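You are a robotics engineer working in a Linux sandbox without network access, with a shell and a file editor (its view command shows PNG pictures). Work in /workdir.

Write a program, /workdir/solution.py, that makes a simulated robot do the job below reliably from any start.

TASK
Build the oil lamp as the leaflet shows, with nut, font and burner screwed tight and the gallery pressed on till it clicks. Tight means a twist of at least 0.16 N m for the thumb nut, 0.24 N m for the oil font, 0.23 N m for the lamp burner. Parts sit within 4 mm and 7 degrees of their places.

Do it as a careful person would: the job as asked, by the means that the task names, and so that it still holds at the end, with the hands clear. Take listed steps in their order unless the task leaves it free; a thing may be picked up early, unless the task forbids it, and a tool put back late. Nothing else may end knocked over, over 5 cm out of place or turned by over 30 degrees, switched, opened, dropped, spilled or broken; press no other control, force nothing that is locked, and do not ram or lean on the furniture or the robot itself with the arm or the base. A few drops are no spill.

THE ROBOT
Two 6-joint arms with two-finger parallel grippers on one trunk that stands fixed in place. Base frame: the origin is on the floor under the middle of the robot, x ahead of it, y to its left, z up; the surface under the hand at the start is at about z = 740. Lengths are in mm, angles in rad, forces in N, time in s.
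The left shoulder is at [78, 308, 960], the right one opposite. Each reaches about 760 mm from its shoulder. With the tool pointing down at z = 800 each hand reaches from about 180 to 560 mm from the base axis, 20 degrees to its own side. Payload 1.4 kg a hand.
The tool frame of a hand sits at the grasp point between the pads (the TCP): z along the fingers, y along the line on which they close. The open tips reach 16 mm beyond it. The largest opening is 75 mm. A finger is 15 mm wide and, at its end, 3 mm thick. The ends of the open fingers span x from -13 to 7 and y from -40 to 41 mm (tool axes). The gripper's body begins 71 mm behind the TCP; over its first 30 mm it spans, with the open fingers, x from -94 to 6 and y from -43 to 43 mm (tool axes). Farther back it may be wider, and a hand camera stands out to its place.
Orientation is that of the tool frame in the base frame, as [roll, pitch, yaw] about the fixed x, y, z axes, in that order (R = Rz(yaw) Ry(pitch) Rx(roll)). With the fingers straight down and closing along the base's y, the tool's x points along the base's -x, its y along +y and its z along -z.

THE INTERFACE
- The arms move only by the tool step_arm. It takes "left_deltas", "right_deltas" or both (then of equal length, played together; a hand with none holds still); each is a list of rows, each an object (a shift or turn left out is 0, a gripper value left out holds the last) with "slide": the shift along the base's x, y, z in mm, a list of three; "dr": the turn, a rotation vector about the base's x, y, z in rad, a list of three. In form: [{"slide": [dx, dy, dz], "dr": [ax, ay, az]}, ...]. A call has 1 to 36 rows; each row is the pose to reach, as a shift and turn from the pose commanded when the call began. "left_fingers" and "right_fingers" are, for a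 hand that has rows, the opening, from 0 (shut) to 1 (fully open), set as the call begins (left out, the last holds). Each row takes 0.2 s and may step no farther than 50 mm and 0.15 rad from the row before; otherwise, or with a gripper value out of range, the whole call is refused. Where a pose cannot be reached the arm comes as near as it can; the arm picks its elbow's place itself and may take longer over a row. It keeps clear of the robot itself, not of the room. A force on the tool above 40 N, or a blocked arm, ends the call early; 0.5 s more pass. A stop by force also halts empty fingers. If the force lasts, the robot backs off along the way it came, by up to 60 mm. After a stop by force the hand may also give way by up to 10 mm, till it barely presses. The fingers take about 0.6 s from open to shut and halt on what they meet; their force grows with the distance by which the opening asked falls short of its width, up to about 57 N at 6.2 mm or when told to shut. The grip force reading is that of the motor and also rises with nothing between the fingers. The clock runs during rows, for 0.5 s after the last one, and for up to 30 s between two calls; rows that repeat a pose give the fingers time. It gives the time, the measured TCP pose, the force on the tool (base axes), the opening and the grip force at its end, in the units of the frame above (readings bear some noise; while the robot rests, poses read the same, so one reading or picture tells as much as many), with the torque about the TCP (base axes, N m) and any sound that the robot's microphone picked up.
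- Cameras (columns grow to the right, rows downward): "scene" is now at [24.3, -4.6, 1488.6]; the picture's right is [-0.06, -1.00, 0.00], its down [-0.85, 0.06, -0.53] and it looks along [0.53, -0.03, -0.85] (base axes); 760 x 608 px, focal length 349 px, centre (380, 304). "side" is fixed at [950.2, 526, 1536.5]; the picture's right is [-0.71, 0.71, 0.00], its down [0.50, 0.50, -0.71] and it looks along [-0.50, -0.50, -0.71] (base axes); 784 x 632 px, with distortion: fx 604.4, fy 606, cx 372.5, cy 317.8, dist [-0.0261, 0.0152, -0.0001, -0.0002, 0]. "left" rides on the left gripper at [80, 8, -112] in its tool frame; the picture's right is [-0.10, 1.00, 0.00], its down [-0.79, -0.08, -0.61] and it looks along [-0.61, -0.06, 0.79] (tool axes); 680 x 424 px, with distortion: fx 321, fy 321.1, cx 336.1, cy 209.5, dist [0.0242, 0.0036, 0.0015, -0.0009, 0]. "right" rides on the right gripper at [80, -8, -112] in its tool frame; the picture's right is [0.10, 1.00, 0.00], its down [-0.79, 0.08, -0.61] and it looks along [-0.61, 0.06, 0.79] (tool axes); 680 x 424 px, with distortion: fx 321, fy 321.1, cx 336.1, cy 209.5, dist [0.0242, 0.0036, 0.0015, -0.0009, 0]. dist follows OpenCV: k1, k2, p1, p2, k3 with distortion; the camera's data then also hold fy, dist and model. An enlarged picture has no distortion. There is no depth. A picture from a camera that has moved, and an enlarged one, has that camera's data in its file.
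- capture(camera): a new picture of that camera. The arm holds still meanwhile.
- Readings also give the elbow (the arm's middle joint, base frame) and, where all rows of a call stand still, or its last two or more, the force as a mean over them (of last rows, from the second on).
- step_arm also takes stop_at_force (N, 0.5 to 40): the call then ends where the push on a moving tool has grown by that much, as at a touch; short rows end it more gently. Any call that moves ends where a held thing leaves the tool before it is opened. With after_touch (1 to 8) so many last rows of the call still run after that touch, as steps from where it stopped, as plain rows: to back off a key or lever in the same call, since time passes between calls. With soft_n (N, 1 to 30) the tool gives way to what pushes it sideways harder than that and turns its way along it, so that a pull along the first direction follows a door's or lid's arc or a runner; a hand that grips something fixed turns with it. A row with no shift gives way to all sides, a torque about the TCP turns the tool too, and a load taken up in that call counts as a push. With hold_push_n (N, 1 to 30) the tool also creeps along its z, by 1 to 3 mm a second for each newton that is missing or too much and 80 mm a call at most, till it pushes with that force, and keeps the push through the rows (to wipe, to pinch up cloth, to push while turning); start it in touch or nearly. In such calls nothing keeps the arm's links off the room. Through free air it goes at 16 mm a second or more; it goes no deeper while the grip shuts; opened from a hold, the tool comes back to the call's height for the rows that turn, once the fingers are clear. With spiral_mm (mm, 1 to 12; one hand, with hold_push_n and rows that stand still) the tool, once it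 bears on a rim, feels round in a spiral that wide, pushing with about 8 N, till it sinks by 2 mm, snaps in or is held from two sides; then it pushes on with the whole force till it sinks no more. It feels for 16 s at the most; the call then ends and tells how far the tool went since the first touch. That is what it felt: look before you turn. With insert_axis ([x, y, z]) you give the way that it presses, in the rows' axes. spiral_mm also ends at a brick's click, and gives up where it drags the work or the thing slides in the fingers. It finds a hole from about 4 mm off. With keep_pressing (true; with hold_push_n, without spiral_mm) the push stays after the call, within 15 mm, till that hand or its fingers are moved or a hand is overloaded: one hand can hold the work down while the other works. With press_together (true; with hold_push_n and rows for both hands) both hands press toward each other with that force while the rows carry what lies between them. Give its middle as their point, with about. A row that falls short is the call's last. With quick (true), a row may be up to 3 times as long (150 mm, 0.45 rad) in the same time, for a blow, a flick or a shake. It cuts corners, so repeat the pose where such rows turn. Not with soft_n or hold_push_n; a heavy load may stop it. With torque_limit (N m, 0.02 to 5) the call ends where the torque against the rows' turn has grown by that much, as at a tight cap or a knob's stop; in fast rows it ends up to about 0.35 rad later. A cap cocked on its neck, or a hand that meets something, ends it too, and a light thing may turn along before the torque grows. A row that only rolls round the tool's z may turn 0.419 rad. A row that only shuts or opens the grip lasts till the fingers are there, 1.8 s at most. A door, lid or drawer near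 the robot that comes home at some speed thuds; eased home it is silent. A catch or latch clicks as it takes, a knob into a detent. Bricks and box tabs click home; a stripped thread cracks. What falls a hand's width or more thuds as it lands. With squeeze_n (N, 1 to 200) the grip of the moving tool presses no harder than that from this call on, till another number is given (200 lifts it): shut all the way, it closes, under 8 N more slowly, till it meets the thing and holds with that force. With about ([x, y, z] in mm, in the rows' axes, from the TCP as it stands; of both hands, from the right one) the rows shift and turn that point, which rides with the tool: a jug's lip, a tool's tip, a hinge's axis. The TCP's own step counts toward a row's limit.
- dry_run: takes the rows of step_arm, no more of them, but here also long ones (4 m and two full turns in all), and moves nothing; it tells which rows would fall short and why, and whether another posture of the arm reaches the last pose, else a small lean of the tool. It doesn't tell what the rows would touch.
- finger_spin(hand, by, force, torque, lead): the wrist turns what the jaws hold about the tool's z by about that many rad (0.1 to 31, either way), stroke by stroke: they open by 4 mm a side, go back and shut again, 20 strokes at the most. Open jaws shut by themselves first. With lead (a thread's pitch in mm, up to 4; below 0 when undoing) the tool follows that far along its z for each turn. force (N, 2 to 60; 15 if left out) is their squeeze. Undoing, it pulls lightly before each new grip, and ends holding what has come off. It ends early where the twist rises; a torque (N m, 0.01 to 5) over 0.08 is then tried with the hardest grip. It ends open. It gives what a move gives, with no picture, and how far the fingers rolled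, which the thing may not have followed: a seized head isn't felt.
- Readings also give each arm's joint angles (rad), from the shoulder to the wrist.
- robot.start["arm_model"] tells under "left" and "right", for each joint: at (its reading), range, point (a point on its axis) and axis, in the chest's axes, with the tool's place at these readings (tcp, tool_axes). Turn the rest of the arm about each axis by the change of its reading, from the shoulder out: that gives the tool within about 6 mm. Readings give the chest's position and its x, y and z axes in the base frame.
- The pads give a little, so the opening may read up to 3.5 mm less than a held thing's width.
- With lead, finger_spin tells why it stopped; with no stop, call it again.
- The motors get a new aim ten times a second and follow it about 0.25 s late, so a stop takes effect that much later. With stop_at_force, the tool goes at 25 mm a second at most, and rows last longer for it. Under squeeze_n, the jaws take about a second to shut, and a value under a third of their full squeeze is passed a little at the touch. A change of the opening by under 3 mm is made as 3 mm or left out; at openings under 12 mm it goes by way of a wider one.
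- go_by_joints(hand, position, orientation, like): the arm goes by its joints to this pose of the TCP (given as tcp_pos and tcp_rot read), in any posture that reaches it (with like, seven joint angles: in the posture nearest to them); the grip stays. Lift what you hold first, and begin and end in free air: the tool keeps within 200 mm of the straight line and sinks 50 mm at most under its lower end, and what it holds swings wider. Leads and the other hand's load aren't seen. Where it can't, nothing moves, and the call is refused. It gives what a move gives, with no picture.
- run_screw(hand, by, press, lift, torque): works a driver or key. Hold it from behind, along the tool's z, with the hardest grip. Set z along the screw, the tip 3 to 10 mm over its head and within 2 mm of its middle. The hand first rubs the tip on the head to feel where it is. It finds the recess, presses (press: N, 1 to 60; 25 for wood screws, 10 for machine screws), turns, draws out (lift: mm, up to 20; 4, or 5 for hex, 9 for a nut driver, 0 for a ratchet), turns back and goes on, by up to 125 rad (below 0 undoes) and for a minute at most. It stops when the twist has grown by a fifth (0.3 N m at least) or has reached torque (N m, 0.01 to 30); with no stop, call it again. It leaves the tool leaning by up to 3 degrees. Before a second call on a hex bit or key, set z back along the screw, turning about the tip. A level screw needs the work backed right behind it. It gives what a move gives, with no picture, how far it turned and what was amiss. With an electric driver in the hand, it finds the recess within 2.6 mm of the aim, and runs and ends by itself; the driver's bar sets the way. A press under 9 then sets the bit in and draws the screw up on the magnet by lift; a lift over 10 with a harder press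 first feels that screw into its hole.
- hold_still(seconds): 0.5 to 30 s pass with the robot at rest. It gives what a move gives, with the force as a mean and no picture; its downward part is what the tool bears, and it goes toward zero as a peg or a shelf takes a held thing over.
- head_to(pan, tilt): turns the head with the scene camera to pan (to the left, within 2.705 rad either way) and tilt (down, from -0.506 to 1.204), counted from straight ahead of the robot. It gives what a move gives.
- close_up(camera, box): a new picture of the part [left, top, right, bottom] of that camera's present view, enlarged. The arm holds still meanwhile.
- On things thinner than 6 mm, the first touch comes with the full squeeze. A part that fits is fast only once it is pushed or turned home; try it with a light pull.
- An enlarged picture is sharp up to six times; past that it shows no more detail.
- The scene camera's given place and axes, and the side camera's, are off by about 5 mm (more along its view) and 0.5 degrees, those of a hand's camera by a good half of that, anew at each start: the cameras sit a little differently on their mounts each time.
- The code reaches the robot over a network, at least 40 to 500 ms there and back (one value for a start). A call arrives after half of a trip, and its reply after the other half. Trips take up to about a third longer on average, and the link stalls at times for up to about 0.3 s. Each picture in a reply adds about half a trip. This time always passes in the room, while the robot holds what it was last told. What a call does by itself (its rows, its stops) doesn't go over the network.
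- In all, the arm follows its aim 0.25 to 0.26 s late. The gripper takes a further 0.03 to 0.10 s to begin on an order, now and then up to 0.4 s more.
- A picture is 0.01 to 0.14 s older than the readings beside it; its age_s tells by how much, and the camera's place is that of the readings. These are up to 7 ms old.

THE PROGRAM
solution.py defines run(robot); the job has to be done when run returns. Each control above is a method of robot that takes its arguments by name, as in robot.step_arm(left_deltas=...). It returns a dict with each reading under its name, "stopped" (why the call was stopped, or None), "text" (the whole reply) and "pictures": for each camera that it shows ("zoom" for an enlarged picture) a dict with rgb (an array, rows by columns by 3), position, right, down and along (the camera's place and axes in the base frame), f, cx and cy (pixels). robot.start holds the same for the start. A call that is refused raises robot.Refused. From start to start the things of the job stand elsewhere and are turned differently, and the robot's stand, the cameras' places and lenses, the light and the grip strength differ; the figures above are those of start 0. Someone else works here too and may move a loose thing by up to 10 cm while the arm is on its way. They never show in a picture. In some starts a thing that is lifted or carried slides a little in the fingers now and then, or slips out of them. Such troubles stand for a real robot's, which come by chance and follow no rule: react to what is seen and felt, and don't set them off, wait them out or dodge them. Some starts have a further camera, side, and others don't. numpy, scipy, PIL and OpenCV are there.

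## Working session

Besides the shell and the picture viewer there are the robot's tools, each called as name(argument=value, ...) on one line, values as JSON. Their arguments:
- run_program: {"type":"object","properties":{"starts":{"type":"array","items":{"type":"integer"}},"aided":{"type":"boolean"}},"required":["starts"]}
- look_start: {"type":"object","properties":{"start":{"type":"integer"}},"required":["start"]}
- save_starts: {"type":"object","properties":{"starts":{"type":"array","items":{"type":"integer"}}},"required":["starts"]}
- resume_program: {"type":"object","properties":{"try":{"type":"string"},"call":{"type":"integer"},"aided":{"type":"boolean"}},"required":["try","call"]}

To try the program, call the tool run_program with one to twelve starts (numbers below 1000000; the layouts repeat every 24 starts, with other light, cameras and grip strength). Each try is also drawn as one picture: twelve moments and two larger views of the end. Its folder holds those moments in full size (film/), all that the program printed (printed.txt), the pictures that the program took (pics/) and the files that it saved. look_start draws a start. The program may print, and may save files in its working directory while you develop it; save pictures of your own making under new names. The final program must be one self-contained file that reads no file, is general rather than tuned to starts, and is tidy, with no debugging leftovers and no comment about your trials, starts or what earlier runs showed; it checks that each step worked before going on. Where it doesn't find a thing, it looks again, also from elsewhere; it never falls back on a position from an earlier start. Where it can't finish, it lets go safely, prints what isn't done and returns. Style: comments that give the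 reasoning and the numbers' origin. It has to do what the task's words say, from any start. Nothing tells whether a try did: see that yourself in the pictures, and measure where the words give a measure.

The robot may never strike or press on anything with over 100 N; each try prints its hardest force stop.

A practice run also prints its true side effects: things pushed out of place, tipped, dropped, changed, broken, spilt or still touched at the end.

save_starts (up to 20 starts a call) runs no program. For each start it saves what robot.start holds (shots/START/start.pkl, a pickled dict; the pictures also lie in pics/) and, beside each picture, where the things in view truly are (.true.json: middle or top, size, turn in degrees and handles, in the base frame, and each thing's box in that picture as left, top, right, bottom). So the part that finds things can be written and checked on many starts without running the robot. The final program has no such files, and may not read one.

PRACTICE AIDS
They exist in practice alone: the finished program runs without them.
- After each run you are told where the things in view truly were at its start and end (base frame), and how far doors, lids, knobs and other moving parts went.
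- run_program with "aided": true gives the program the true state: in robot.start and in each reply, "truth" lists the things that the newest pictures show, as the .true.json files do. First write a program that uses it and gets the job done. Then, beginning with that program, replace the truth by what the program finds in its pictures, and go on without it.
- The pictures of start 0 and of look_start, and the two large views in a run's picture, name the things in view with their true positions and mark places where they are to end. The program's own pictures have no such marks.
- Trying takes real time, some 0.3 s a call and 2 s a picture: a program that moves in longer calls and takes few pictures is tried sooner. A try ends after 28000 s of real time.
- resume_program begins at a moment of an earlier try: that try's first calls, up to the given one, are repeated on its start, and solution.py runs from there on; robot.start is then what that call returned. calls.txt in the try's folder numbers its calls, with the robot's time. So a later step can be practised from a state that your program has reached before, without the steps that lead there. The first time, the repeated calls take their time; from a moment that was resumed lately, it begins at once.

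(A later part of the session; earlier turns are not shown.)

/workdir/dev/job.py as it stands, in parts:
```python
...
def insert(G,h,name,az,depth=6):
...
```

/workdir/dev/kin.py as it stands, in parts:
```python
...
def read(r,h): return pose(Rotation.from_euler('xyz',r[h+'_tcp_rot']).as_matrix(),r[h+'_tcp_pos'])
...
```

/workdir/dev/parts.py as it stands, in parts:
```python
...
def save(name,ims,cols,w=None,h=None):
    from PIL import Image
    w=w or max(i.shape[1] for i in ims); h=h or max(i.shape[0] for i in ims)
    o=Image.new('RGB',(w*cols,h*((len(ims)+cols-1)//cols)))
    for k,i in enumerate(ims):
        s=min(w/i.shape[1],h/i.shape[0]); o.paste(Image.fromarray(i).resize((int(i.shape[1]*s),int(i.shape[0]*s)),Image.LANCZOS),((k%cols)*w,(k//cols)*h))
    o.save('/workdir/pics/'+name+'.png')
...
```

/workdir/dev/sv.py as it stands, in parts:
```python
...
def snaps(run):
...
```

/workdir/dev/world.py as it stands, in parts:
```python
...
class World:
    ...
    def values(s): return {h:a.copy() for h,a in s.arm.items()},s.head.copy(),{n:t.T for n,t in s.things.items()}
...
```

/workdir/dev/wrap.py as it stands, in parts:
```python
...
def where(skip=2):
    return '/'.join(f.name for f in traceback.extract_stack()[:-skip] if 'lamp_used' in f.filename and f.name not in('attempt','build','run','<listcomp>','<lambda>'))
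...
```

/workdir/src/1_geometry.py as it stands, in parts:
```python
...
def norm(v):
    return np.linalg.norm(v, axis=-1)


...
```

View /workdir/pics/s145.png

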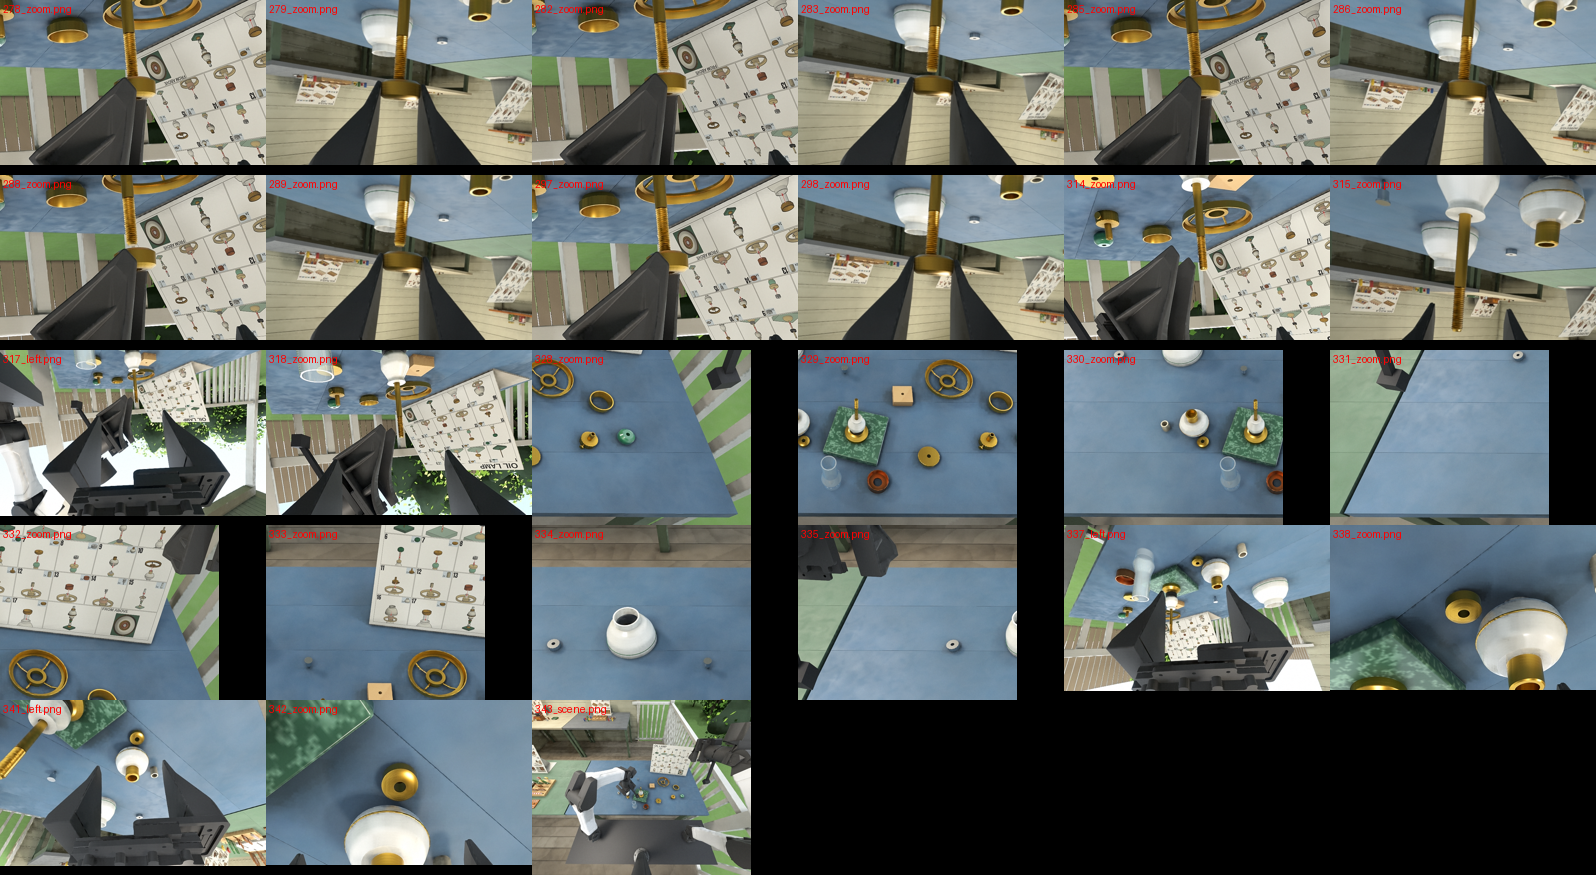

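View /workdir/pics/s148.png

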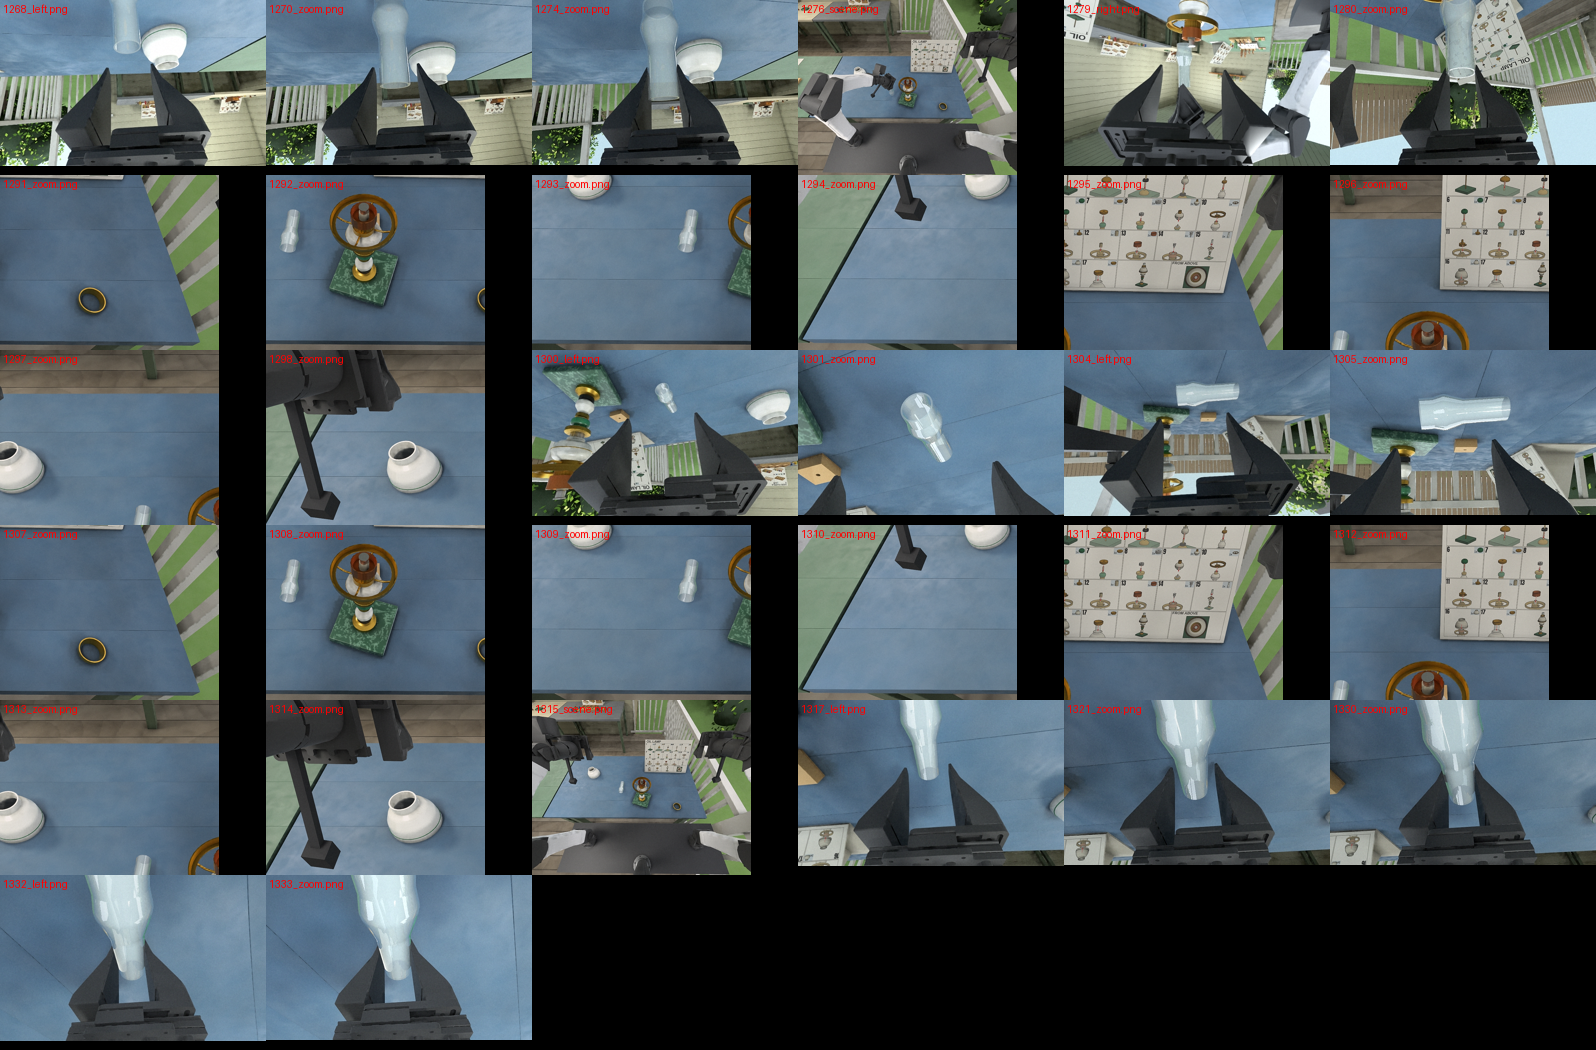

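run_program(starts=[161,163,166,153,164,160,147])

```text
start 161: the program ran to its end; ended at 1592 s after 1298 calls; force stops 0; side effects: none; picture: runs/045_start161/film.png
truly, at the start (base frame, mm): lamp base middle [477.0, 37.0, 824.0], turned -86.0 degrees; foot dome middle [343.0, 104.0, 750.0], turned 92.0 degrees; black ring middle [384.0, -93.0, 747.0], turned 16.0 degrees; lamp stem middle [451.0, 283.0, 759.0], turned -160.0 degrees; brass ring middle [404.0, 447.0, 746.0], turned 175.0 degrees; glass bead middle [314.0, -134.0, 752.0], turned 72.0 degrees; brass cup middle [306.0, -56.0, 747.0], turned 153.0 degrees; shade holder middle [544.0, -233.0, 753.0], turned 113.0 degrees; round wick middle [350.0, 417.0, 752.0], turned -176.0 degrees; flame spreader middle [401.0, -285.0, 754.0], turned 98.0 degrees; glass chimney middle [608.0, 211.0, 796.0], turned 25.0 degrees; lamp shade middle [583.0, 349.0, 778.0], turned 119.0 degrees; shade crown middle [677.0, 14.0, 749.0], turned -78.0 degrees; thumb nut middle [424.0, 390.0, 746.0], turned 177.0 degrees; oil font middle [512.0, 184.0, 776.0], turned -61.0 degrees; lamp burner middle [365.0, -220.0, 760.0], turned -177.0 degrees
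truly, at the end (base frame, mm): lamp base middle [436.0, 12.0, 824.0], turned -94.0 degrees; foot dome middle [437.0, 11.0, 770.0], turned 87.0 degrees; black ring middle [437.0, 11.0, 787.0], turned 34.0 degrees; lamp stem middle [437.0, 12.0, 813.0], turned 158.0 degrees; brass ring middle [437.0, 12.0, 838.0], turned 113.0 degrees; glass bead middle [437.0, 12.0, 856.0], turned 90.0 degrees; brass cup middle [437.0, 12.0, 875.0], turned 169.0 degrees; shade holder middle [437.0, 11.0, 959.0], turned 15.0 degrees; round wick middle [436.0, 11.0, 986.0], turned 126.0 degrees; flame spreader middle [437.0, 12.0, 999.0], turned 135.0 degrees; glass chimney middle [437.0, 11.0, 1038.0], turned -5.0 degrees; lamp shade middle [439.0, 10.0, 1002.0], turned 80.0 degrees; shade crown middle [439.0, 9.0, 1043.0], turned -84.0 degrees; thumb nut middle [436.0, 12.0, 889.0], turned 108.0 degrees; oil font middle [436.0, 12.0, 932.0], turned -88.0 degrees; lamp burner middle [431.0, 10.0, 979.0], turned -157.0 degrees
The dome is on.
The black ring is on.
The stem is on.
The brass ring is on.
The bead is on.
The cup is on.
The nut is on.
The font is on.
Trouble: the holder is not where it should be.
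The holder is on.
The burner is on.
The wick is on.
The gallery is on.
The spreader is on.
The chimney is on.
The shade is on.
The crown is on.
The lamp is built.

start 163: the program ran to its end; ended at 1842 s after 1398 calls; force stops 0; side effects: none; picture: runs/045_start163/film.png
truly, at the start (base frame, mm): lamp base middle [582.0, 138.0, 824.0], turned 177.0 degrees; foot dome middle [533.0, 387.0, 750.0], turned -102.0 degrees; black ring middle [389.0, 199.0, 747.0], turned -43.0 degrees; lamp stem middle [457.0, 105.0, 759.0], turned -78.0 degrees; brass ring middle [371.0, 323.0, 746.0], turned 65.0 degrees; glass bead middle [517.0, -65.0, 752.0], turned 85.0 degrees; brass cup middle [428.0, -207.0, 747.0], turned 29.0 degrees; shade holder middle [691.0, -164.0, 753.0], turned 126.0 degrees; round wick middle [584.0, 236.0, 752.0], turned -2.0 degrees; flame spreader middle [399.0, 113.0, 754.0], turned 17.0 degrees; glass chimney middle [720.0, 172.0, 796.0], turned 18.0 degrees; lamp shade middle [752.0, 431.0, 778.0], turned 91.0 degrees; shade crown middle [539.0, -202.0, 749.0], turned -118.0 degrees; thumb nut middle [387.0, 260.0, 746.0], turned -4.0 degrees; oil font middle [494.0, 278.0, 776.0], turned -107.0 degrees; lamp burner middle [400.0, -88.0, 760.0], turned -61.0 degrees
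truly, at the end (base frame, mm): lamp base middle [419.0, 24.0, 824.0], turned 156.0 degrees; foot dome middle [420.0, 23.0, 770.0], turned -149.0 degrees; black ring middle [419.0, 23.0, 787.0], turned -56.0 degrees; lamp stem middle [419.0, 23.0, 813.0], turned -79.0 degrees; brass ring middle [420.0, 23.0, 838.0], turned 32.0 degrees; glass bead middle [420.0, 23.0, 856.0], turned 94.0 degrees; brass cup middle [420.0, 24.0, 875.0], turned 62.0 degrees; shade holder middle [419.0, 24.0, 959.0], turned 72.0 degrees; round wick middle [419.0, 24.0, 986.0], turned -36.0 degrees; flame spreader middle [419.0, 24.0, 999.0], turned 1.0 degrees; glass chimney middle [420.0, 23.0, 1038.0], turned -9.0 degrees; lamp shade middle [421.0, 24.0, 1002.0], turned 43.0 degrees; shade crown middle [420.0, 24.0, 1043.0], turned -86.0 degrees; thumb nut middle [419.0, 24.0, 889.0], turned -49.0 degrees; oil font middle [419.0, 24.0, 932.0], turned -142.0 degrees; lamp burner middle [422.0, 19.0, 979.0], turned -55.0 degrees
The dome is on.
The black ring is on.
The stem is on.
The brass ring is on.
The bead is on.
The cup is on.
The nut is on.
The font is on.
The holder is on.
The burner is on.
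The wick is on.
The gallery is on.
The spreader is on.
The chimney is on.
The shade is on.
The crown is on.
The lamp is built.

start 166: the program ran to its end; ended at 1611 s after 1255 calls; force stops 0; side effects: none; picture: runs/045_start166/film.png
truly, at the start (base frame, mm): lamp base middle [647.0, 107.0, 824.0], turned 8.0 degrees; foot dome middle [345.0, 420.0, 750.0], turned 118.0 degrees; black ring middle [373.0, -203.0, 747.0], turned -143.0 degrees; lamp stem middle [344.0, 300.0, 759.0], turned 22.0 degrees; brass ring middle [523.0, 410.0, 746.0], turned 85.0 degrees; glass bead middle [466.0, 116.0, 752.0], turned -22.0 degrees; brass cup middle [481.0, 18.0, 747.0], turned 140.0 degrees; shade holder middle [637.0, -241.0, 753.0], turned -164.0 degrees; round wick middle [487.0, 279.0, 752.0], turned 36.0 degrees; flame spreader middle [438.0, -68.0, 754.0], turned 28.0 degrees; glass chimney middle [693.0, 251.0, 796.0], turned -29.0 degrees; lamp shade middle [723.0, 373.0, 778.0], turned -112.0 degrees; shade crown middle [385.0, 107.0, 749.0], turned 5.0 degrees; thumb nut middle [419.0, 390.0, 746.0], turned -142.0 degrees; oil font middle [578.0, 295.0, 776.0], turned -36.0 degrees; lamp burner middle [329.0, -93.0, 760.0], turned 158.0 degrees
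truly, at the end (base frame, mm): lamp base middle [377.0, 36.0, 824.0], turned -22.0 degrees; foot dome middle [376.0, 36.0, 770.0], turned 54.0 degrees; black ring middle [377.0, 36.0, 787.0], turned -114.0 degrees; lamp stem middle [377.0, 36.0, 813.0], turned -26.0 degrees; brass ring middle [377.0, 36.0, 838.0], turned 27.0 degrees; glass bead middle [377.0, 36.0, 856.0], turned -46.0 degrees; brass cup middle [377.0, 36.0, 875.0], turned 128.0 degrees; shade holder middle [376.0, 36.0, 959.0], turned -125.0 degrees; round wick middle [377.0, 36.0, 986.0], turned -10.0 degrees; flame spreader middle [376.0, 36.0, 999.0], turned 38.0 degrees; glass chimney middle [376.0, 36.0, 1038.0], turned -62.0 degrees; lamp shade middle [377.0, 35.0, 1002.0], turned -161.0 degrees; shade crown middle [377.0, 35.0, 1043.0], turned -20.0 degrees; thumb nut middle [377.0, 36.0, 889.0], turned 144.0 degrees; oil font middle [377.0, 36.0, 932.0], turned -81.0 degrees; lamp burner middle [372.0, 39.0, 979.0], turned 143.0 degrees
The dome is on.
The black ring is on.
The stem is on.
The brass ring is on.
The bead is on.
The cup is on.
The nut is on.
The font is on.
The holder is on.
The burner is on.
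The wick is on.
The gallery is on.
The spreader is on.
The chimney is on.
The shade is on.
The crown is on.
The lamp is built.

start 153: the program ran to its end; ended at 1956 s after 1421 calls; force stops 0; side effects: none; picture: runs/045_start153/film.png
truly, at the start (base frame, mm): lamp base middle [710.0, 98.0, 824.0], turned -104.0 degrees; foot dome middle [574.0, 147.0, 750.0], turned 167.0 degrees; black ring middle [641.0, -197.0, 747.0], turned 46.0 degrees; lamp stem middle [504.0, 143.0, 759.0], turned 83.0 degrees; brass ring middle [442.0, 160.0, 746.0], turned -77.0 degrees; glass bead middle [475.0, -94.0, 752.0], turned 150.0 degrees; brass cup middle [396.0, -183.0, 747.0], turned 82.0 degrees; shade holder middle [648.0, -346.0, 753.0], turned -109.0 degrees; round wick middle [480.0, 239.0, 752.0], turned 63.0 degrees; flame spreader middle [527.0, 57.0, 754.0], turned -63.0 degrees; glass chimney middle [425.0, 474.0, 796.0], turned 111.0 degrees; lamp shade middle [659.0, 324.0, 778.0], turned 4.0 degrees; shade crown middle [738.0, -183.0, 749.0], turned 42.0 degrees; thumb nut middle [644.0, 445.0, 746.0], turned -172.0 degrees; oil font middle [524.0, 357.0, 776.0], turned 57.0 degrees; lamp burner middle [396.0, 53.0, 760.0], turned -141.0 degrees
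truly, at the end (base frame, mm): lamp base middle [410.0, 40.0, 824.0], turned -126.0 degrees; foot dome middle [409.0, 40.0, 770.0], turned 123.0 degrees; black ring middle [409.0, 40.0, 787.0], turned 78.0 degrees; lamp stem middle [410.0, 40.0, 813.0], turned 69.0 degrees; brass ring middle [409.0, 41.0, 838.0], turned -91.0 degrees; glass bead middle [409.0, 41.0, 856.0], turned 169.0 degrees; brass cup middle [410.0, 40.0, 875.0], turned 102.0 degrees; shade holder middle [411.0, 40.0, 959.0], turned -83.0 degrees; round wick middle [409.0, 40.0, 986.0], turned 40.0 degrees; flame spreader middle [410.0, 40.0, 999.0], turned -85.0 degrees; glass chimney middle [411.0, 40.0, 1038.0], turned 54.0 degrees; lamp shade middle [411.0, 40.0, 1002.0], turned -25.0 degrees; shade crown middle [411.0, 39.0, 1043.0], turned 75.0 degrees; thumb nut middle [410.0, 40.0, 889.0], turned 134.0 degrees; oil font middle [410.0, 40.0, 932.0], turned 11.0 degrees; lamp burner middle [405.0, 38.0, 979.0], turned -160.0 degrees
Trouble: the left arm stopped: stopped in row 1 (left hand): the held thing left the tool; the commanded pose is now the measured one.
The dome is on.
The black ring is on.
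The stem is on.
The brass ring is on.
The bead is on.
The cup is on.
The nut is on.
The font is on.
The holder is on.
The burner is on.
The wick is on.
The gallery is on.
The spreader is on.
The chimney is on.
The shade is on.
The crown is on.
The lamp is built.

start 164: the program ran to its end; ended at 1636 s after 1296 calls; force stops 0; side effects: none; picture: runs/045_start164/film.png
truly, at the start (base frame, mm): lamp base middle [399.0, 176.0, 824.0], turned 150.0 degrees; foot dome middle [342.0, 444.0, 750.0], turned -25.0 degrees; black ring middle [413.0, -57.0, 747.0], turned 135.0 degrees; lamp stem middle [512.0, 338.0, 759.0], turned 59.0 degrees; brass ring middle [373.0, 376.0, 746.0], turned 15.0 degrees; glass bead middle [285.0, 38.0, 752.0], turned -165.0 degrees; brass cup middle [313.0, -159.0, 747.0], turned 158.0 degrees; shade holder middle [545.0, -191.0, 753.0], turned 66.0 degrees; round wick middle [553.0, 481.0, 752.0], turned -178.0 degrees; flame spreader middle [347.0, -228.0, 754.0], turned 78.0 degrees; glass chimney middle [589.0, 265.0, 796.0], turned -28.0 degrees; lamp shade middle [542.0, 592.0, 778.0], turned -151.0 degrees; shade crown middle [592.0, 93.0, 749.0], turned 15.0 degrees; thumb nut middle [229.0, 299.0, 746.0], turned 172.0 degrees; oil font middle [242.0, 177.0, 776.0], turned 173.0 degrees; lamp burner middle [482.0, -41.0, 760.0], turned 83.0 degrees
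truly, at the end (base frame, mm): lamp base middle [339.0, 7.0, 824.0], turned 113.0 degrees; foot dome middle [339.0, 8.0, 770.0], turned -104.0 degrees; black ring middle [339.0, 8.0, 787.0], turned 158.0 degrees; lamp stem middle [339.0, 7.0, 813.0], turned -2.0 degrees; brass ring middle [339.0, 7.0, 838.0], turned -42.0 degrees; glass bead middle [339.0, 8.0, 856.0], turned 174.0 degrees; brass cup middle [339.0, 7.0, 875.0], turned 170.0 degrees; shade holder middle [339.0, 7.0, 959.0], turned 124.0 degrees; round wick middle [338.0, 7.0, 986.0], turned 114.0 degrees; flame spreader middle [339.0, 8.0, 999.0], turned 112.0 degrees; glass chimney middle [339.0, 6.0, 1038.0], turned -74.0 degrees; lamp shade middle [338.0, 6.0, 1002.0], turned 130.0 degrees; shade crown middle [339.0, 6.0, 1043.0], turned -8.0 degrees; thumb nut middle [339.0, 7.0, 889.0], turned 176.0 degrees; oil font middle [339.0, 7.0, 932.0], turned 152.0 degrees; lamp burner middle [339.0, 13.0, 979.0], turned 87.0 degrees
The dome is on.
The black ring is on.
The stem is on.
The brass ring is on.
The bead is on.
The cup is on.
The nut is on.
The font is on.
The holder is on.
The burner is on.
The wick is on.
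The gallery is on.
The spreader is on.
The chimney is on.
The shade is on.
The crown is on.
The lamp is built.

start 160: the program ran to its end; ended at 2052 s after 1417 calls; force stops 0; side effects: none; picture: runs/045_start160/film.png
truly, at the start (base frame, mm): lamp base middle [633.0, 17.0, 824.0], turned 177.0 degrees; foot dome middle [433.0, 135.0, 750.0], turned 84.0 degrees; black ring middle [422.0, -363.0, 747.0], turned 80.0 degrees; lamp stem middle [429.0, 42.0, 759.0], turned 175.0 degrees; brass ring middle [325.0, 214.0, 746.0], turned -43.0 degrees; glass bead middle [422.0, -70.0, 752.0], turned -157.0 degrees; brass cup middle [361.0, -250.0, 747.0], turned 57.0 degrees; shade holder middle [632.0, -346.0, 753.0], turned 81.0 degrees; round wick middle [738.0, 137.0, 752.0], turned 55.0 degrees; flame spreader middle [565.0, -84.0, 754.0], turned -99.0 degrees; glass chimney middle [494.0, -58.0, 796.0], turned -165.0 degrees; lamp shade middle [505.0, 303.0, 778.0], turned 67.0 degrees; shade crown middle [391.0, -146.0, 749.0], turned -81.0 degrees; thumb nut middle [387.0, 222.0, 746.0], turned -172.0 degrees; oil font middle [565.0, 171.0, 776.0], turned 170.0 degrees; lamp burner middle [325.0, -31.0, 760.0], turned 51.0 degrees
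truly, at the end (base frame, mm): lamp base middle [385.0, 7.0, 824.0], turned 149.0 degrees; foot dome middle [384.0, 7.0, 770.0], turned 65.0 degrees; black ring middle [385.0, 7.0, 787.0], turned 127.0 degrees; lamp stem middle [384.0, 7.0, 813.0], turned 176.0 degrees; brass ring middle [384.0, 6.0, 838.0], turned -52.0 degrees; glass bead middle [384.0, 7.0, 856.0], turned -160.0 degrees; brass cup middle [385.0, 7.0, 875.0], turned 63.0 degrees; shade holder middle [384.0, 7.0, 959.0], turned 78.0 degrees; round wick middle [385.0, 6.0, 986.0], turned 23.0 degrees; flame spreader middle [385.0, 7.0, 999.0], turned -61.0 degrees; glass chimney middle [385.0, 8.0, 1038.0], turned -160.0 degrees; lamp shade middle [385.0, 6.0, 1002.0], turned 25.0 degrees; shade crown middle [386.0, 6.0, 1043.0], turned -57.0 degrees; thumb nut middle [385.0, 7.0, 889.0], turned 164.0 degrees; oil font middle [385.0, 7.0, 932.0], turned 140.0 degrees; lamp burner middle [389.0, 10.0, 979.0], turned 39.0 degrees
The dome is on.
The black ring is on.
The stem is on.
The brass ring is on.
Trouble: the bead is not where it should be.
The bead is on.
The cup is on.
The nut is on.
The font is on.
The holder is on.
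The burner is on.
The wick is on.
The gallery is on.
The spreader is on.
The chimney is on.
The shade is on.
The crown is on.
The lamp is built.

start 147: the program ran to its end; ended at 2043 s after 1383 calls; force stops 0; side effects: none; picture: runs/045_start147/film.png
truly, at the start (base frame, mm): lamp base middle [411.0, 117.0, 824.0], turned 169.0 degrees; foot dome middle [341.0, 260.0, 750.0], turned -63.0 degrees; black ring middle [608.0, 201.0, 747.0], turned 127.0 degrees; lamp stem middle [423.0, 603.0, 759.0], turned -115.0 degrees; brass ring middle [540.0, 461.0, 746.0], turned -4.0 degrees; glass bead middle [551.0, 312.0, 752.0], turned 67.0 degrees; brass cup middle [636.0, 126.0, 747.0], turned -166.0 degrees; shade holder middle [583.0, -171.0, 753.0], turned 9.0 degrees; round wick middle [395.0, 500.0, 752.0], turned 124.0 degrees; flame spreader middle [538.0, -20.0, 754.0], turned -175.0 degrees; glass chimney middle [515.0, 399.0, 796.0], turned -82.0 degrees; lamp shade middle [673.0, 452.0, 778.0], turned 25.0 degrees; shade crown middle [418.0, -243.0, 749.0], turned 105.0 degrees; thumb nut middle [444.0, 234.0, 746.0], turned 95.0 degrees; oil font middle [685.0, 289.0, 776.0], turned -148.0 degrees; lamp burner middle [415.0, -39.0, 760.0], turned -50.0 degrees
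truly, at the end (base frame, mm): lamp base middle [378.0, 3.0, 824.0], turned 143.0 degrees; foot dome middle [378.0, 3.0, 770.0], turned -99.0 degrees; black ring middle [377.0, 3.0, 787.0], turned 97.0 degrees; lamp stem middle [377.0, 3.0, 813.0], turned 152.0 degrees; brass ring middle [378.0, 3.0, 838.0], turned -25.0 degrees; glass bead middle [378.0, 3.0, 856.0], turned 18.0 degrees; brass cup middle [378.0, 3.0, 875.0], turned 156.0 degrees; shade holder middle [377.0, 3.0, 959.0], turned 39.0 degrees; round wick middle [377.0, 3.0, 986.0], turned 43.0 degrees; flame spreader middle [377.0, 3.0, 999.0], turned -157.0 degrees; glass chimney middle [378.0, 2.0, 1038.0], turned -134.0 degrees; lamp shade middle [378.0, 3.0, 1002.0], turned -11.0 degrees; shade crown middle [378.0, 3.0, 1043.0], turned 136.0 degrees; thumb nut middle [378.0, 3.0, 889.0], turned 42.0 degrees; oil font middle [378.0, 3.0, 932.0], turned 163.0 degrees; lamp burner middle [379.0, -3.0, 979.0], turned -79.0 degrees
The dome is on.
The black ring is on.
The stem is on.
The brass ring is on.
The bead is on.
The cup is on.
The nut is on.
The font is on.
The holder is on.
The burner is on.
The wick is on.
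The gallery is on.
The spreader is on.
The chimney is on.
Trouble: the left arm stopped: stopped in row 4 (left hand): the held thing left the tool; the commanded pose is now the measured one.
The shade is on.
Trouble: the crown and the lamp are not where they should be.
The crown is on.
The lamp is built.
```

```bash
cd /workdir; md5sum solution.py dev/lamp_044.py
python3 - <<'E'
from PIL import Image, ImageDraw
import glob,os
runs=sorted(glob.glob('runs/045_start*'))
W,H=400,330
im=Image.new('RGB',(W*4,H*2))
for k,r in enumerate(runs):
    fs=sorted(glob.glob(r+'/pics/*.png'),key=lambda f:int(os.path.basename(f).split('_')[0]))
    p=Image.open(fs[-1]).convert('RGB'); p.thumbnail((W,H)); ImageDraw.Draw(p).text((3,3),r[-3:]+' '+os.path.basename(fs[-1]),fill=(255,0,0))
    im.paste(p,(k%4*W,k//4*H))
im.save('pics/ends045.png')
E
for s in 105 110; do echo == $s; awk '/PICK shade/{f=1} f{print} /DONE shade/{exit}' runs/043_start$s/log.txt | tail -32 | cut -c1-250; grep "SITS crown\|SITS holder" runs/043_start$s/log.txt; done; grep -n -A8 "Part('holder'\|Part('shade'\|Part('crown'\|'shade':\|'crown':\|'holder':" src/2_shapes.py | cut -c1-170 | head -60
```

```text
032ca51b6d331af51e8045b054ea38e5  solution.py
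032ca51b6d331af51e8045b054ea38e5  dev/lamp_044.py
== 105
1408  2009 LOOK#1408 scene add/put_on/check/look leafl:0.97 block:0.68 crown:0.93 base:0.65 dome:0.67 stem:1.00 cup:1.00 font:0.88 holde:0.67 burne:0.32 wick:0.59 galle:0.54 sprea:0.61 chimn:0.75 shade:0.88 | max move (1.3, 'shade')
1409  2017   mv l 31 add/put_on/travel/sweep/follow/send/call F [-0.9  0.3 -3. ] Mz -0.03 w 57.1 53.6
1410  2020   mv r 11 add/put_on/watch/travel/sweep/follow/send/call F [ 0.1 -0.2  1.4] Mz -0.06 w 74.5 0.0
1411  2020 LOOK#1411 right add/put_on/watch/check/look font:0.86 holde:0.77 burne:0.42 wick:0.35 galle:0.61 sprea:0.65 chimn:0.67 shade:0.91 | max move (1.3, 'shade') | shade [  2.3   2.1 371.5] [-0.3 -0. ]
1412  2020 LOOK#1412 left add/put_on/check_hold leafl:0.97 shade:0.84 | max move (0.7, 'shade') | shade [  1.5   2.9 371. ] [-0.2 -0.3]
1413  2020 LOOK#1413 right add/put_on/line_up/look_twice/shown/look chimn:0.54 shade:0.85 | max move (0.5, 'shade') | shade [  1.9   2.1 371.2] [-0.3  0.1]
1414  2020 LOOK#1414 left add/put_on/line_up/look_twice/shown/look leafl:0.92 shade:0.83 | max move (0.0, 'shade') | shade [  1.8   2.1 371.2] [-0.3  0.1]
1415  2024   mv l 3 add/put_on/line_up/settle/glide/follow/send/call F [ 1.7 -1.   3.6] Mz -0.04 w 57.1 53.5
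1416  2025   mv l 1 add/put_on/line_up/settle/glide/follow/send/call F [ 2.  -1.5 -0.1] Mz -0.03 w 57.1 54.4
1417  2026   mv l 1 add/put_on/line_up/settle/glide/follow/send/call F [ 3.  -2.3  2. ] Mz -0.01 w 57.1 53.5
1417  2026   settled 3 [-0.1  0.9  1.6] bias [ -1.2 -11.   11.5 -10.6  -0.5  -1.2]
1418  2030   mv l 16 add/put_on/glide/follow/send/call F [ 2.8 -1.8  0.8] Mz -0.02 w 57.1 53.7
1419  2030 LOOK#1419 right add/put_on/line_up/look_twice/shown/look font:0.86 holde:0.77 shade:0.83 | max move (0.7, 'shade') | shade [ -0.3   2.  234.4] [ 0.2 -0.4]
1420  2030 LOOK#1420 left add/put_on/line_up/look_twice/shown/look leafl:0.88 chimn:0.92 shade:0.77 | max move (0.9, 'shade') | shade [ -1.3   2.4 234.4] [ 0.2 -0.4]
1421  2032   mv l 1 add/put_on/line_up/settle/glide/follow/send/call F [-2.7  2.  -4.2] Mz -0.01 w 57.1 53.7
1422  2033   mv l 1 add/put_on/line_up/settle/glide/follow/send/call F [-1.1  0.8 -2.1] Mz 0.05 w 57.1 53.4
1423  2034   mv l 1 add/put_on/line_up/settle/glide/follow/send/call F [-1.7  0.2 -2. ] Mz 0.0 w 57.1 54.1
1424  2035   mv l 1 add/put_on/line_up/settle/glide/follow/send/call F [-1.5 -0.3 -2. ] Mz -0.05 w 57.1 54.1
1425  2036   mv l 1 add/put_on/line_up/settle/glide/follow/send/call F [ 1.1 -1.1  0. ] Mz 0.01 w 57.1 53.9
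1426  2037   mv l 1 add/put_on/line_up/settle/glide/follow/send/call F [ 2.5 -3.2  0. ] Mz 0.04 w 57.1 53.3
1426  2037   settled 6 [-0.7  0.2  0.2] bias [-1.5 -8.4  3.2 -1.1 -2.3  0.7]
1427  2039   mv l 4 add/put_on/glide/follow/send/call F [-0.2 -0.5  0. ] Mz 0.0 w 57.1 53.9
1428  2039 LOOK#1428 right add/put_on/look_twice/shown/look font:0.90 holde:0.78 shade:0.86 | max move (0.4, 'shade') | shade [  0.3   1.2 229. ] [-0.2  0. ]
1429  2039 LOOK#1429 left add/put_on/look_twice/shown/look leafl:0.90 holde:0.88 chimn:0.90 shade:0.77 | max move (0.6, 'shade') | shade [ -0.7   1.7 228.7] [-0. -0.]
1430  2041   mv l 3 add/put_on/lower/glide/follow/send/call F [ 0.   0.5 -1.3] Mz 0.0 w 57.1 54.0
1431  2042   mv l 2 add/put_on/release/follow/send/call F [ 2.3 -3.6  1.3] Mz 0.06 w 57.1 54.0
1432  2044   mv l 3 add/put_on/release/fingers/follow/send/call F [ 0.8 -1.2  0. ] Mz 0.0 w 74.1 0.0
1433  2046   mv l 4 add/put_on/back_off/glide/follow/send/call F [ 0.6  0.7 -2.2] Mz -0.1 w 74.1 0.1
1434  2046 LOOK#1434 right add/put_on/inspect font:0.99 holde:0.75 chimn:0.78 shade:0.83 | max move (1.2, 'shade')
1435  2046 LOOK#1435 left add/put_on/inspect/close_look/look leafl:0.91 chimn:0.83 shade:0.73 | max move (0.7, 'shade')
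1435  2046 SITS shade [ 1.2 -1.1  0.2] [0.2 0. ] err [-0.1 -6.8  2.2] tilt 0.2/0 base err [ 0.2 -6.3  0.8] tilt 0.0/0
1435  2046 ==== DONE shade cpu 150
 974  1404 SITS holder [ 0.7  0.1 -0.2] [ 0.1 -0.1] err [-0.6 -7.8  1.7] tilt 0.1/0 base err [-1.  -7.4  0.8] tilt 0.0/0
1476  2103 SITS crown [ 2.4 -1.4  0.4] [0.1 0.2] err [-0.5 -6.2  1.9] tilt 0.3/0 base err [ 0.  -5.5  0.8] tilt 0.0/0
== 110
1282  2177 LOOK#1282 scene add/put_on/check/look leafl:0.94 block:0.97 crown:0.84 base:0.76 dome:0.83 stem:1.00 cup:0.79 holde:0.65 burne:0.45 galle:0.57 sprea:0.43 chimn:0.85 shade:0.83 | max move (0.3, 'shade')
1283  2185   mv l 31 add/put_on/travel/sweep/follow/send/call F [ -7.2   4.5 -10.7] Mz 0.02 w 57.2 50.7
1284  2188   mv r 10 add/put_on/watch/travel/sweep/follow/send/call F [ 2.2 -0.8  2.8] Mz 0.01 w 75.0 0.2
1285  2188 LOOK#1285 right add/put_on/watch/check/look crown:0.81 font:0.68 holde:0.66 burne:0.45 wick:0.10 galle:0.54 sprea:0.62 chimn:0.73 shade:0.89 | max move (1.9, 'shade') | shade [ -0.1  -0.1 371. ] [-0.1  0.1]
1286  2188 LOOK#1286 left add/put_on/check_hold leafl:0.84 shade:0.72 | max move (0.3, 'shade') | shade [  0.3  -0.1 370.3] [0.  0.8]
1287  2188 LOOK#1287 right add/put_on/line_up/look_twice/shown/look chimn:0.88 shade:0.81 | max move (0.8, 'shade') | shade [ -0.3  -0.5 371. ] [-0.1  0.7]
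1288  2188 LOOK#1288 left add/put_on/line_up/look_twice/shown/look leafl:0.89 shade:0.69 | max move (0.0, 'shade') | shade [ -0.3  -0.5 371. ] [-0.1  0.7]
1289  2194   mv l 3 add/put_on/line_up/settle/glide/follow/send/call F [ 1.2 -1.5  0.3] Mz 0.04 w 57.2 50.1
1290  2195   mv l 2 add/put_on/line_up/settle/glide/follow/send/call F [-1.1  0.4 -4. ] Mz -0.02 w 57.2 51.0
1291  2196   mv l 2 add/put_on/line_up/settle/glide/follow/send/call F [ -6.5   4.5 -10. ] Mz 0.02 w 57.2 50.4
1291  2196   settled 3 [ 0.4 -1.2 -0.2] bias [ -2.9   1.8 -13.    5.6  -5.3  -2.9]
1292  2201   mv l 16 add/put_on/glide/follow/send/call F [ 5.5 -3.5  1.6] Mz -0.07 w 57.2 50.8
1293  2201 LOOK#1293 right add/put_on/line_up/look_twice/shown/look crown:0.93 font:0.85 holde:0.59 shade:0.76 | max move (1.1, 'shade') | shade [ -0.1  -0.6 238.1] [ 0.1 -0.3]
1294  2201 LOOK#1294 left add/put_on/line_up/look_twice/shown/look leafl:0.84 holde:0.95 chimn:0.75 shade:0.67 | max move (0.5, 'shade') | shade [  1.   -0.2 237.2] [ 0.2 -0.2]
1295  2204   mv l 1 add/put_on/line_up/settle/glide/follow/send/call F [ 0.2 -0.9 -0.5] Mz 0.03 w 57.2 50.7
1296  2205   mv l 1 add/put_on/line_up/settle/glide/follow/send/call F [ 4.5 -3.5  0.3] Mz 0.02 w 57.2 50.3
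1297  2206   mv l 1 add/put_on/line_up/settle/glide/follow/send/call F [ 1.3 -0.5 -0.7] Mz 0.03 w 57.2 51.1
1298  2207   mv l 1 add/put_on/line_up/settle/glide/follow/send/call F [-1.   0.  -4.2] Mz 0.07 w 57.2 50.7
1299  2208   mv l 1 add/put_on/line_up/settle/glide/follow/send/call F [-0.1 -0.1 -3.6] Mz -0.03 w 57.2 50.4
1300  2210   mv l 1 add/put_on/line_up/settle/glide/follow/send/call F [ 5.5 -4.   2.1] Mz -0.12 w 57.2 51.0
1300  2210   settled 6 [-0.3  1.3 -3.2] bias [-1.5 -3.  -7.3  4.  -4.2 -1.8]
1301  2212   mv l 6 add/put_on/glide/follow/send/call F [ 1.2 -1.5  0.1] Mz -0.01 w 57.2 50.9
1302  2212 LOOK#1302 right add/put_on/look_twice/shown/look crown:0.87 font:0.85 holde:0.68 shade:0.78 | max move (0.4, 'shade') | shade [  0.1  -0.4 228.1] [-0.   0.3]
1303  2212 LOOK#1303 left add/put_on/look_twice/shown/look leafl:0.86 holde:0.93 chimn:0.90 shade:0.68 | max move (0.3, 'shade') | shade [  0.4  -0.5 227.5] [0.1 0.3]
1304  2215   mv l 3 add/put_on/lower/glide/follow/send/call F [ 1.6 -1.2  0.8] Mz 0.0 w 57.2 50.7
1305  2217   mv l 2 add/put_on/release/follow/send/call F [-5.6  3.2 -4.1] Mz 0.05 w 57.2 51.0
1306  2218   mv l 3 add/put_on/release/fingers/follow/send/call F [ 0.8 -1.7  1.3] Mz 0.01 w 74.2 0.1
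1307  2220   mv l 4 add/put_on/back_off/glide/follow/send/call F [ 1.5 -1.2 -0.2] Mz 0.02 w 74.2 0.0
1308  2220 LOOK#1308 right add/put_on/inspect font:0.86 holde:0.72 chimn:0.79 shade:0.77 | max move (0.6, 'shade')
1309  2220 LOOK#1309 left add/put_on/inspect/close_look/look leafl:0.85 holde:0.81 chimn:0.59 shade:0.74 | max move (0.7, 'shade')
1309  2220 SITS shade [ 0.5 -0.2  0.3] [0.1 0. ] err [ 1.  -0.7  2.2] tilt 0.1/0 base err [0.4 0.1 0.8] tilt 0.0/0
1309  2220 ==== DONE shade cpu 149
 878  1509 SITS holder [ 0.1  0.1 -0.1] [0.1 0. ] err [ 1.  -1.1  1.8] tilt 0.1/0 base err [-0.  -1.2  0.8] tilt 0.0/0
1350  2288 SITS crown [1.8 0.4 0.8] [-0.6 -0.1] err [-0.3 -0.4  2.2] tilt 0.6/0 base err [-0.2  1.1  0.8] tilt 0.0/0
248:    'holder': Part([turned((14.2, 0), (21.2, 0), (21.2, 11.8), (14.2, 11.8)),
249-                    turned((52.2, 15.2), (62.8, 15.2), (62.8, 25.7), (61.1, 25.7), (58.8, 17.7),
250-                           (52.2, 17.7))]
251-                   + [bar(*ends, 1.5, (45 + 90 * k) * DEG) for k in range(4)
252-                      for ends in (((21, 6), (39, 6)), ((39, 6), (53, 15)))],
253-                   'brass', [Grip(8, 42.4, 10.5)] + wall_grips(22.5, 3, 12.5, 61.5),
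254-                   seat=206, mouth=228, kg=0.08, period=np.pi / 2),
255-    'burner': Part([turned((0, 0), (19.7, 0), (19.7, 16.2), (6, 16.2), (6, 39), (5.3, 41.5),
256-                           (4.1, 41.5), (4.1, 20), (0, 20)),
--
270:    'shade': Part([turned((54, 0), (57.2, 0), (57.2, 11.3), (52.4, 32.1, 0), (41.2, 51.3, 0),
271-                          (29.1, 61), (29.1, 76), (25.9, 76), (25.9, 58), (54, 11.3, 0))],
272-                  'pale', [Grip(69, 58.2, 9)] + wall_grips(6, 3.2, 9, 55.6), seat=224, mouth=231.7, kg=0.15),
273:    'crown': Part([turned((22.1, 0), (24.5, 0), (24.5, 7), (29.8, 7), (29.8, 19), (27.3, 19))],
274-                  'brass', [Grip(14.5, 59.6, 10.5)], seat=293, mouth=300, squeeze=30),
275-    'block': Part([slab(50, 50, 20)], 'wood', period=np.pi / 2),
276-    'leaflet': Part([slab(4, 424, 303, pose(ry(31 * DEG)))], 'pale', period=2 * np.pi),
277-}
278-ORDER = [name for name, part in PARTS.items() if part.seat]
279-
280-# The gripper, from the task's figures and its own camera's pictures: (z, thickness, back edge)
281-# along a finger, whose front edge runs at x = 7.
```

View /workdir/pics/ends045.png

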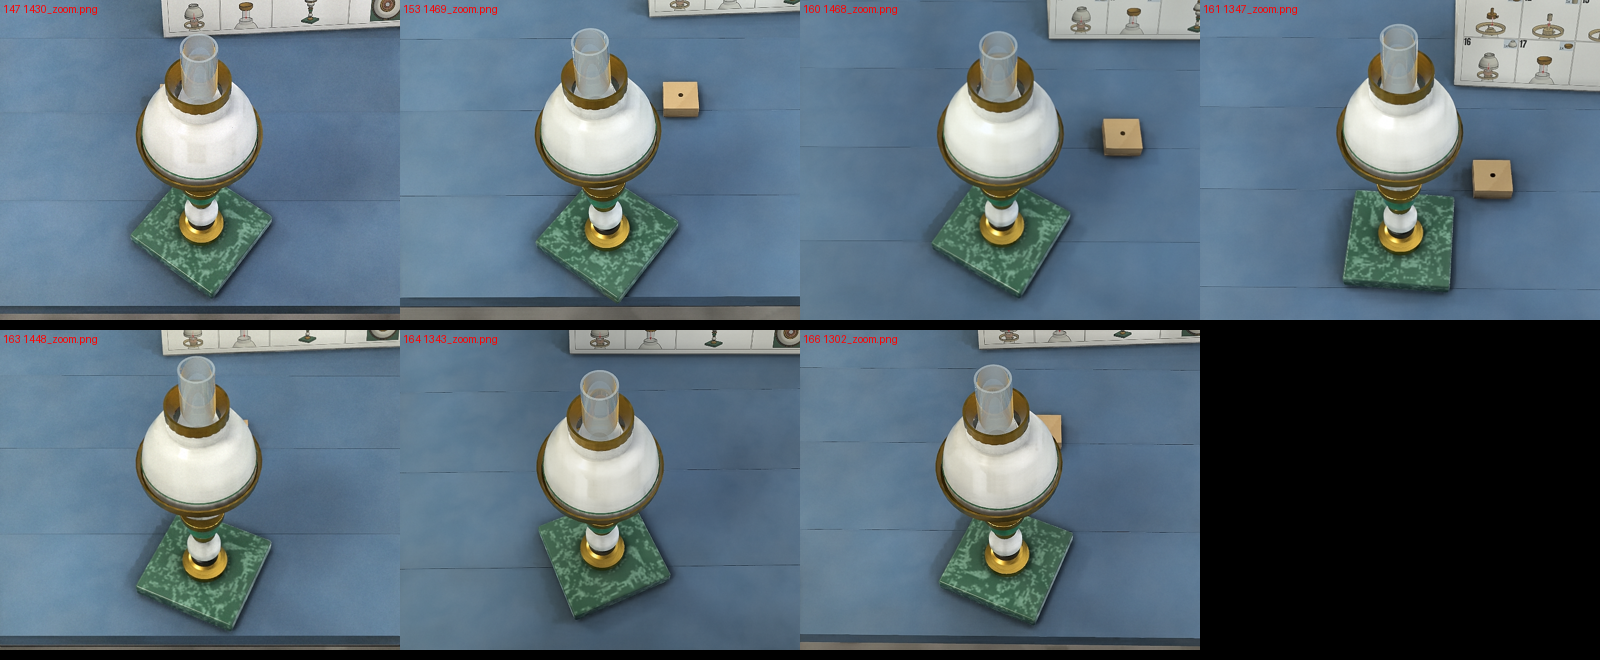

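```bash
cd /workdir; cat > dev/play.py <<'E'
import glob,pickle,numpy as np
rows=[]
for d in sorted(glob.glob('/workdir/runs/0[234]*')):
    try:
        if 'DONE crown' not in open(d+'/log.txt').read(): continue
        f=open(d+'/snaps.pkl','rb')
    except OSError: continue
    import sys; sys.path.insert(0,'/workdir'); import lamp
    class U(pickle.Unpickler):
        def find_class(s,m,n):
            try: return super().find_class(m,n)
            except Exception: return type(n,(),{})
    last=None
    try:
        while True: last=U(f).load()['truth'] or last
    except Exception: pass
    if last and all(k in last for k in('font','holder','shade','crown')) and abs(last['crown']['centre'][2]-1043)<2:
        rows.append([last[k]['centre'][:2] for k in('font','holder','shade','crown')])
# plain batches 044 and 045, from their truth lines: font, holder, shade, crown
rows+=[[(414,8),(414,8),(415,8),(415,8)],[(380,43),(380,43),(381,42),(382,43)],[(386,4),(385,4),(387,3),(387,3)],[(426,9)]*4,[(384,6),(384,7),(384,6),(385,6)],[(403,14),(403,14),(405,15),(405,15)],[(347,45),(346,45),(347,43),(347,43)],
[(436,12),(437,11),(439,10),(439,9)],[(419,24),(419,24),(421,24),(420,24)],[(377,36),(376,36),(377,35),(377,35)],[(410,40),(411,40),(411,40),(411,39)],[(339,7),(339,7),(338,6),(339,6)],[(385,7),(384,7),(385,6),(386,6)],[(378,3),(377,3),(378,3),(378,3)]]
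A=np.array(rows,float); print(len(A),'lamps'); rng=np.random.default_rng(0); N=200000
def draw(R,p):
    r=np.where(rng.random(N)<p,R,R*np.sqrt(rng.random(N))); a=rng.uniform(0,2*np.pi,N); return np.c_[r*np.cos(a),r*np.sin(a)]
best={}
for k,name in enumerate(('holder-font','shade-holder','crown-shade')):
    D=np.abs(A[:,k+1]-A[:,k]); D.sort(1); u,c=np.unique(D,axis=0,return_counts=True); print(name,{tuple(x.astype(int).tolist()):int(n) for x,n in zip(u,c)})
    L={}
    for R in np.arange(0.3,2.8,0.1):
        ll=[]
        for p in(0,.3,.6,.9):
            o=rng.random((N,2)); S=np.abs(np.round(o+draw(R,p))-np.round(o)); S.sort(1)
            ll.append(sum(n*np.log((S==x).all(1).mean()+1e-9) for x,n in zip(u,c)))
        L[round(R,1)]=max(ll)
    m=max(L.values()); ok=[R for R in L if L[R]>m-2]; best[name]=max(L,key=L.get); print('   play',best[name],'range',ok[0],ok[-1])
print('sum',sum(best.values()))
print('crown-font rounded',np.sort(np.linalg.norm(A[:,3]-A[:,0],axis=1))[-8:].round(1))
E
timeout 500 python3 dev/play.py; grep -h "TURN .* True" runs/043_*/log.txt | sed 's/  */ /g' | python3 -c "
import sys,re,collections
r=collections.defaultdict(list)
for l in sys.stdin:
    m=re.search(r'TURN (\w+) True \[(.*?)\] med ([-\d.]+)',l); v=[int(x) for x in m[2].split()]; r[m[1]].append(round(max(v)/100-float(m[3]),2))
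for k in r: print(k,sorted(r[k]))"
```

```text
34 lamps
holder-font {(0, 0): 12, (0, 1): 19, (1, 1): 3}
   play 0.6 range 0.5 1.1
shade-holder {(0, 0): 4, (0, 1): 5, (0, 2): 4, (1, 1): 11, (1, 2): 10}
   play 1.9 range 1.6 2.4
crown-shade {(0, 0): 12, (0, 1): 16, (1, 1): 6}
   play 1.0 range 0.5 1.2
sum 3.5
crown-font rounded [2.2 2.2 2.8 2.8 3.  3.2 3.6 4.2]
nut [0.25, 0.26, 0.28, 0.3, 0.3, 0.31, 0.32, 0.33, 0.39, 0.46, 0.48]
font [0.37, 0.41, 0.42, 0.43, 0.44, 0.51, 0.54, 0.63, 0.65, 0.72, 0.76]
burner [0.39, 0.45, 0.47, 0.53, 0.54, 0.55, 0.6, 0.73, 0.74, 0.77]
```

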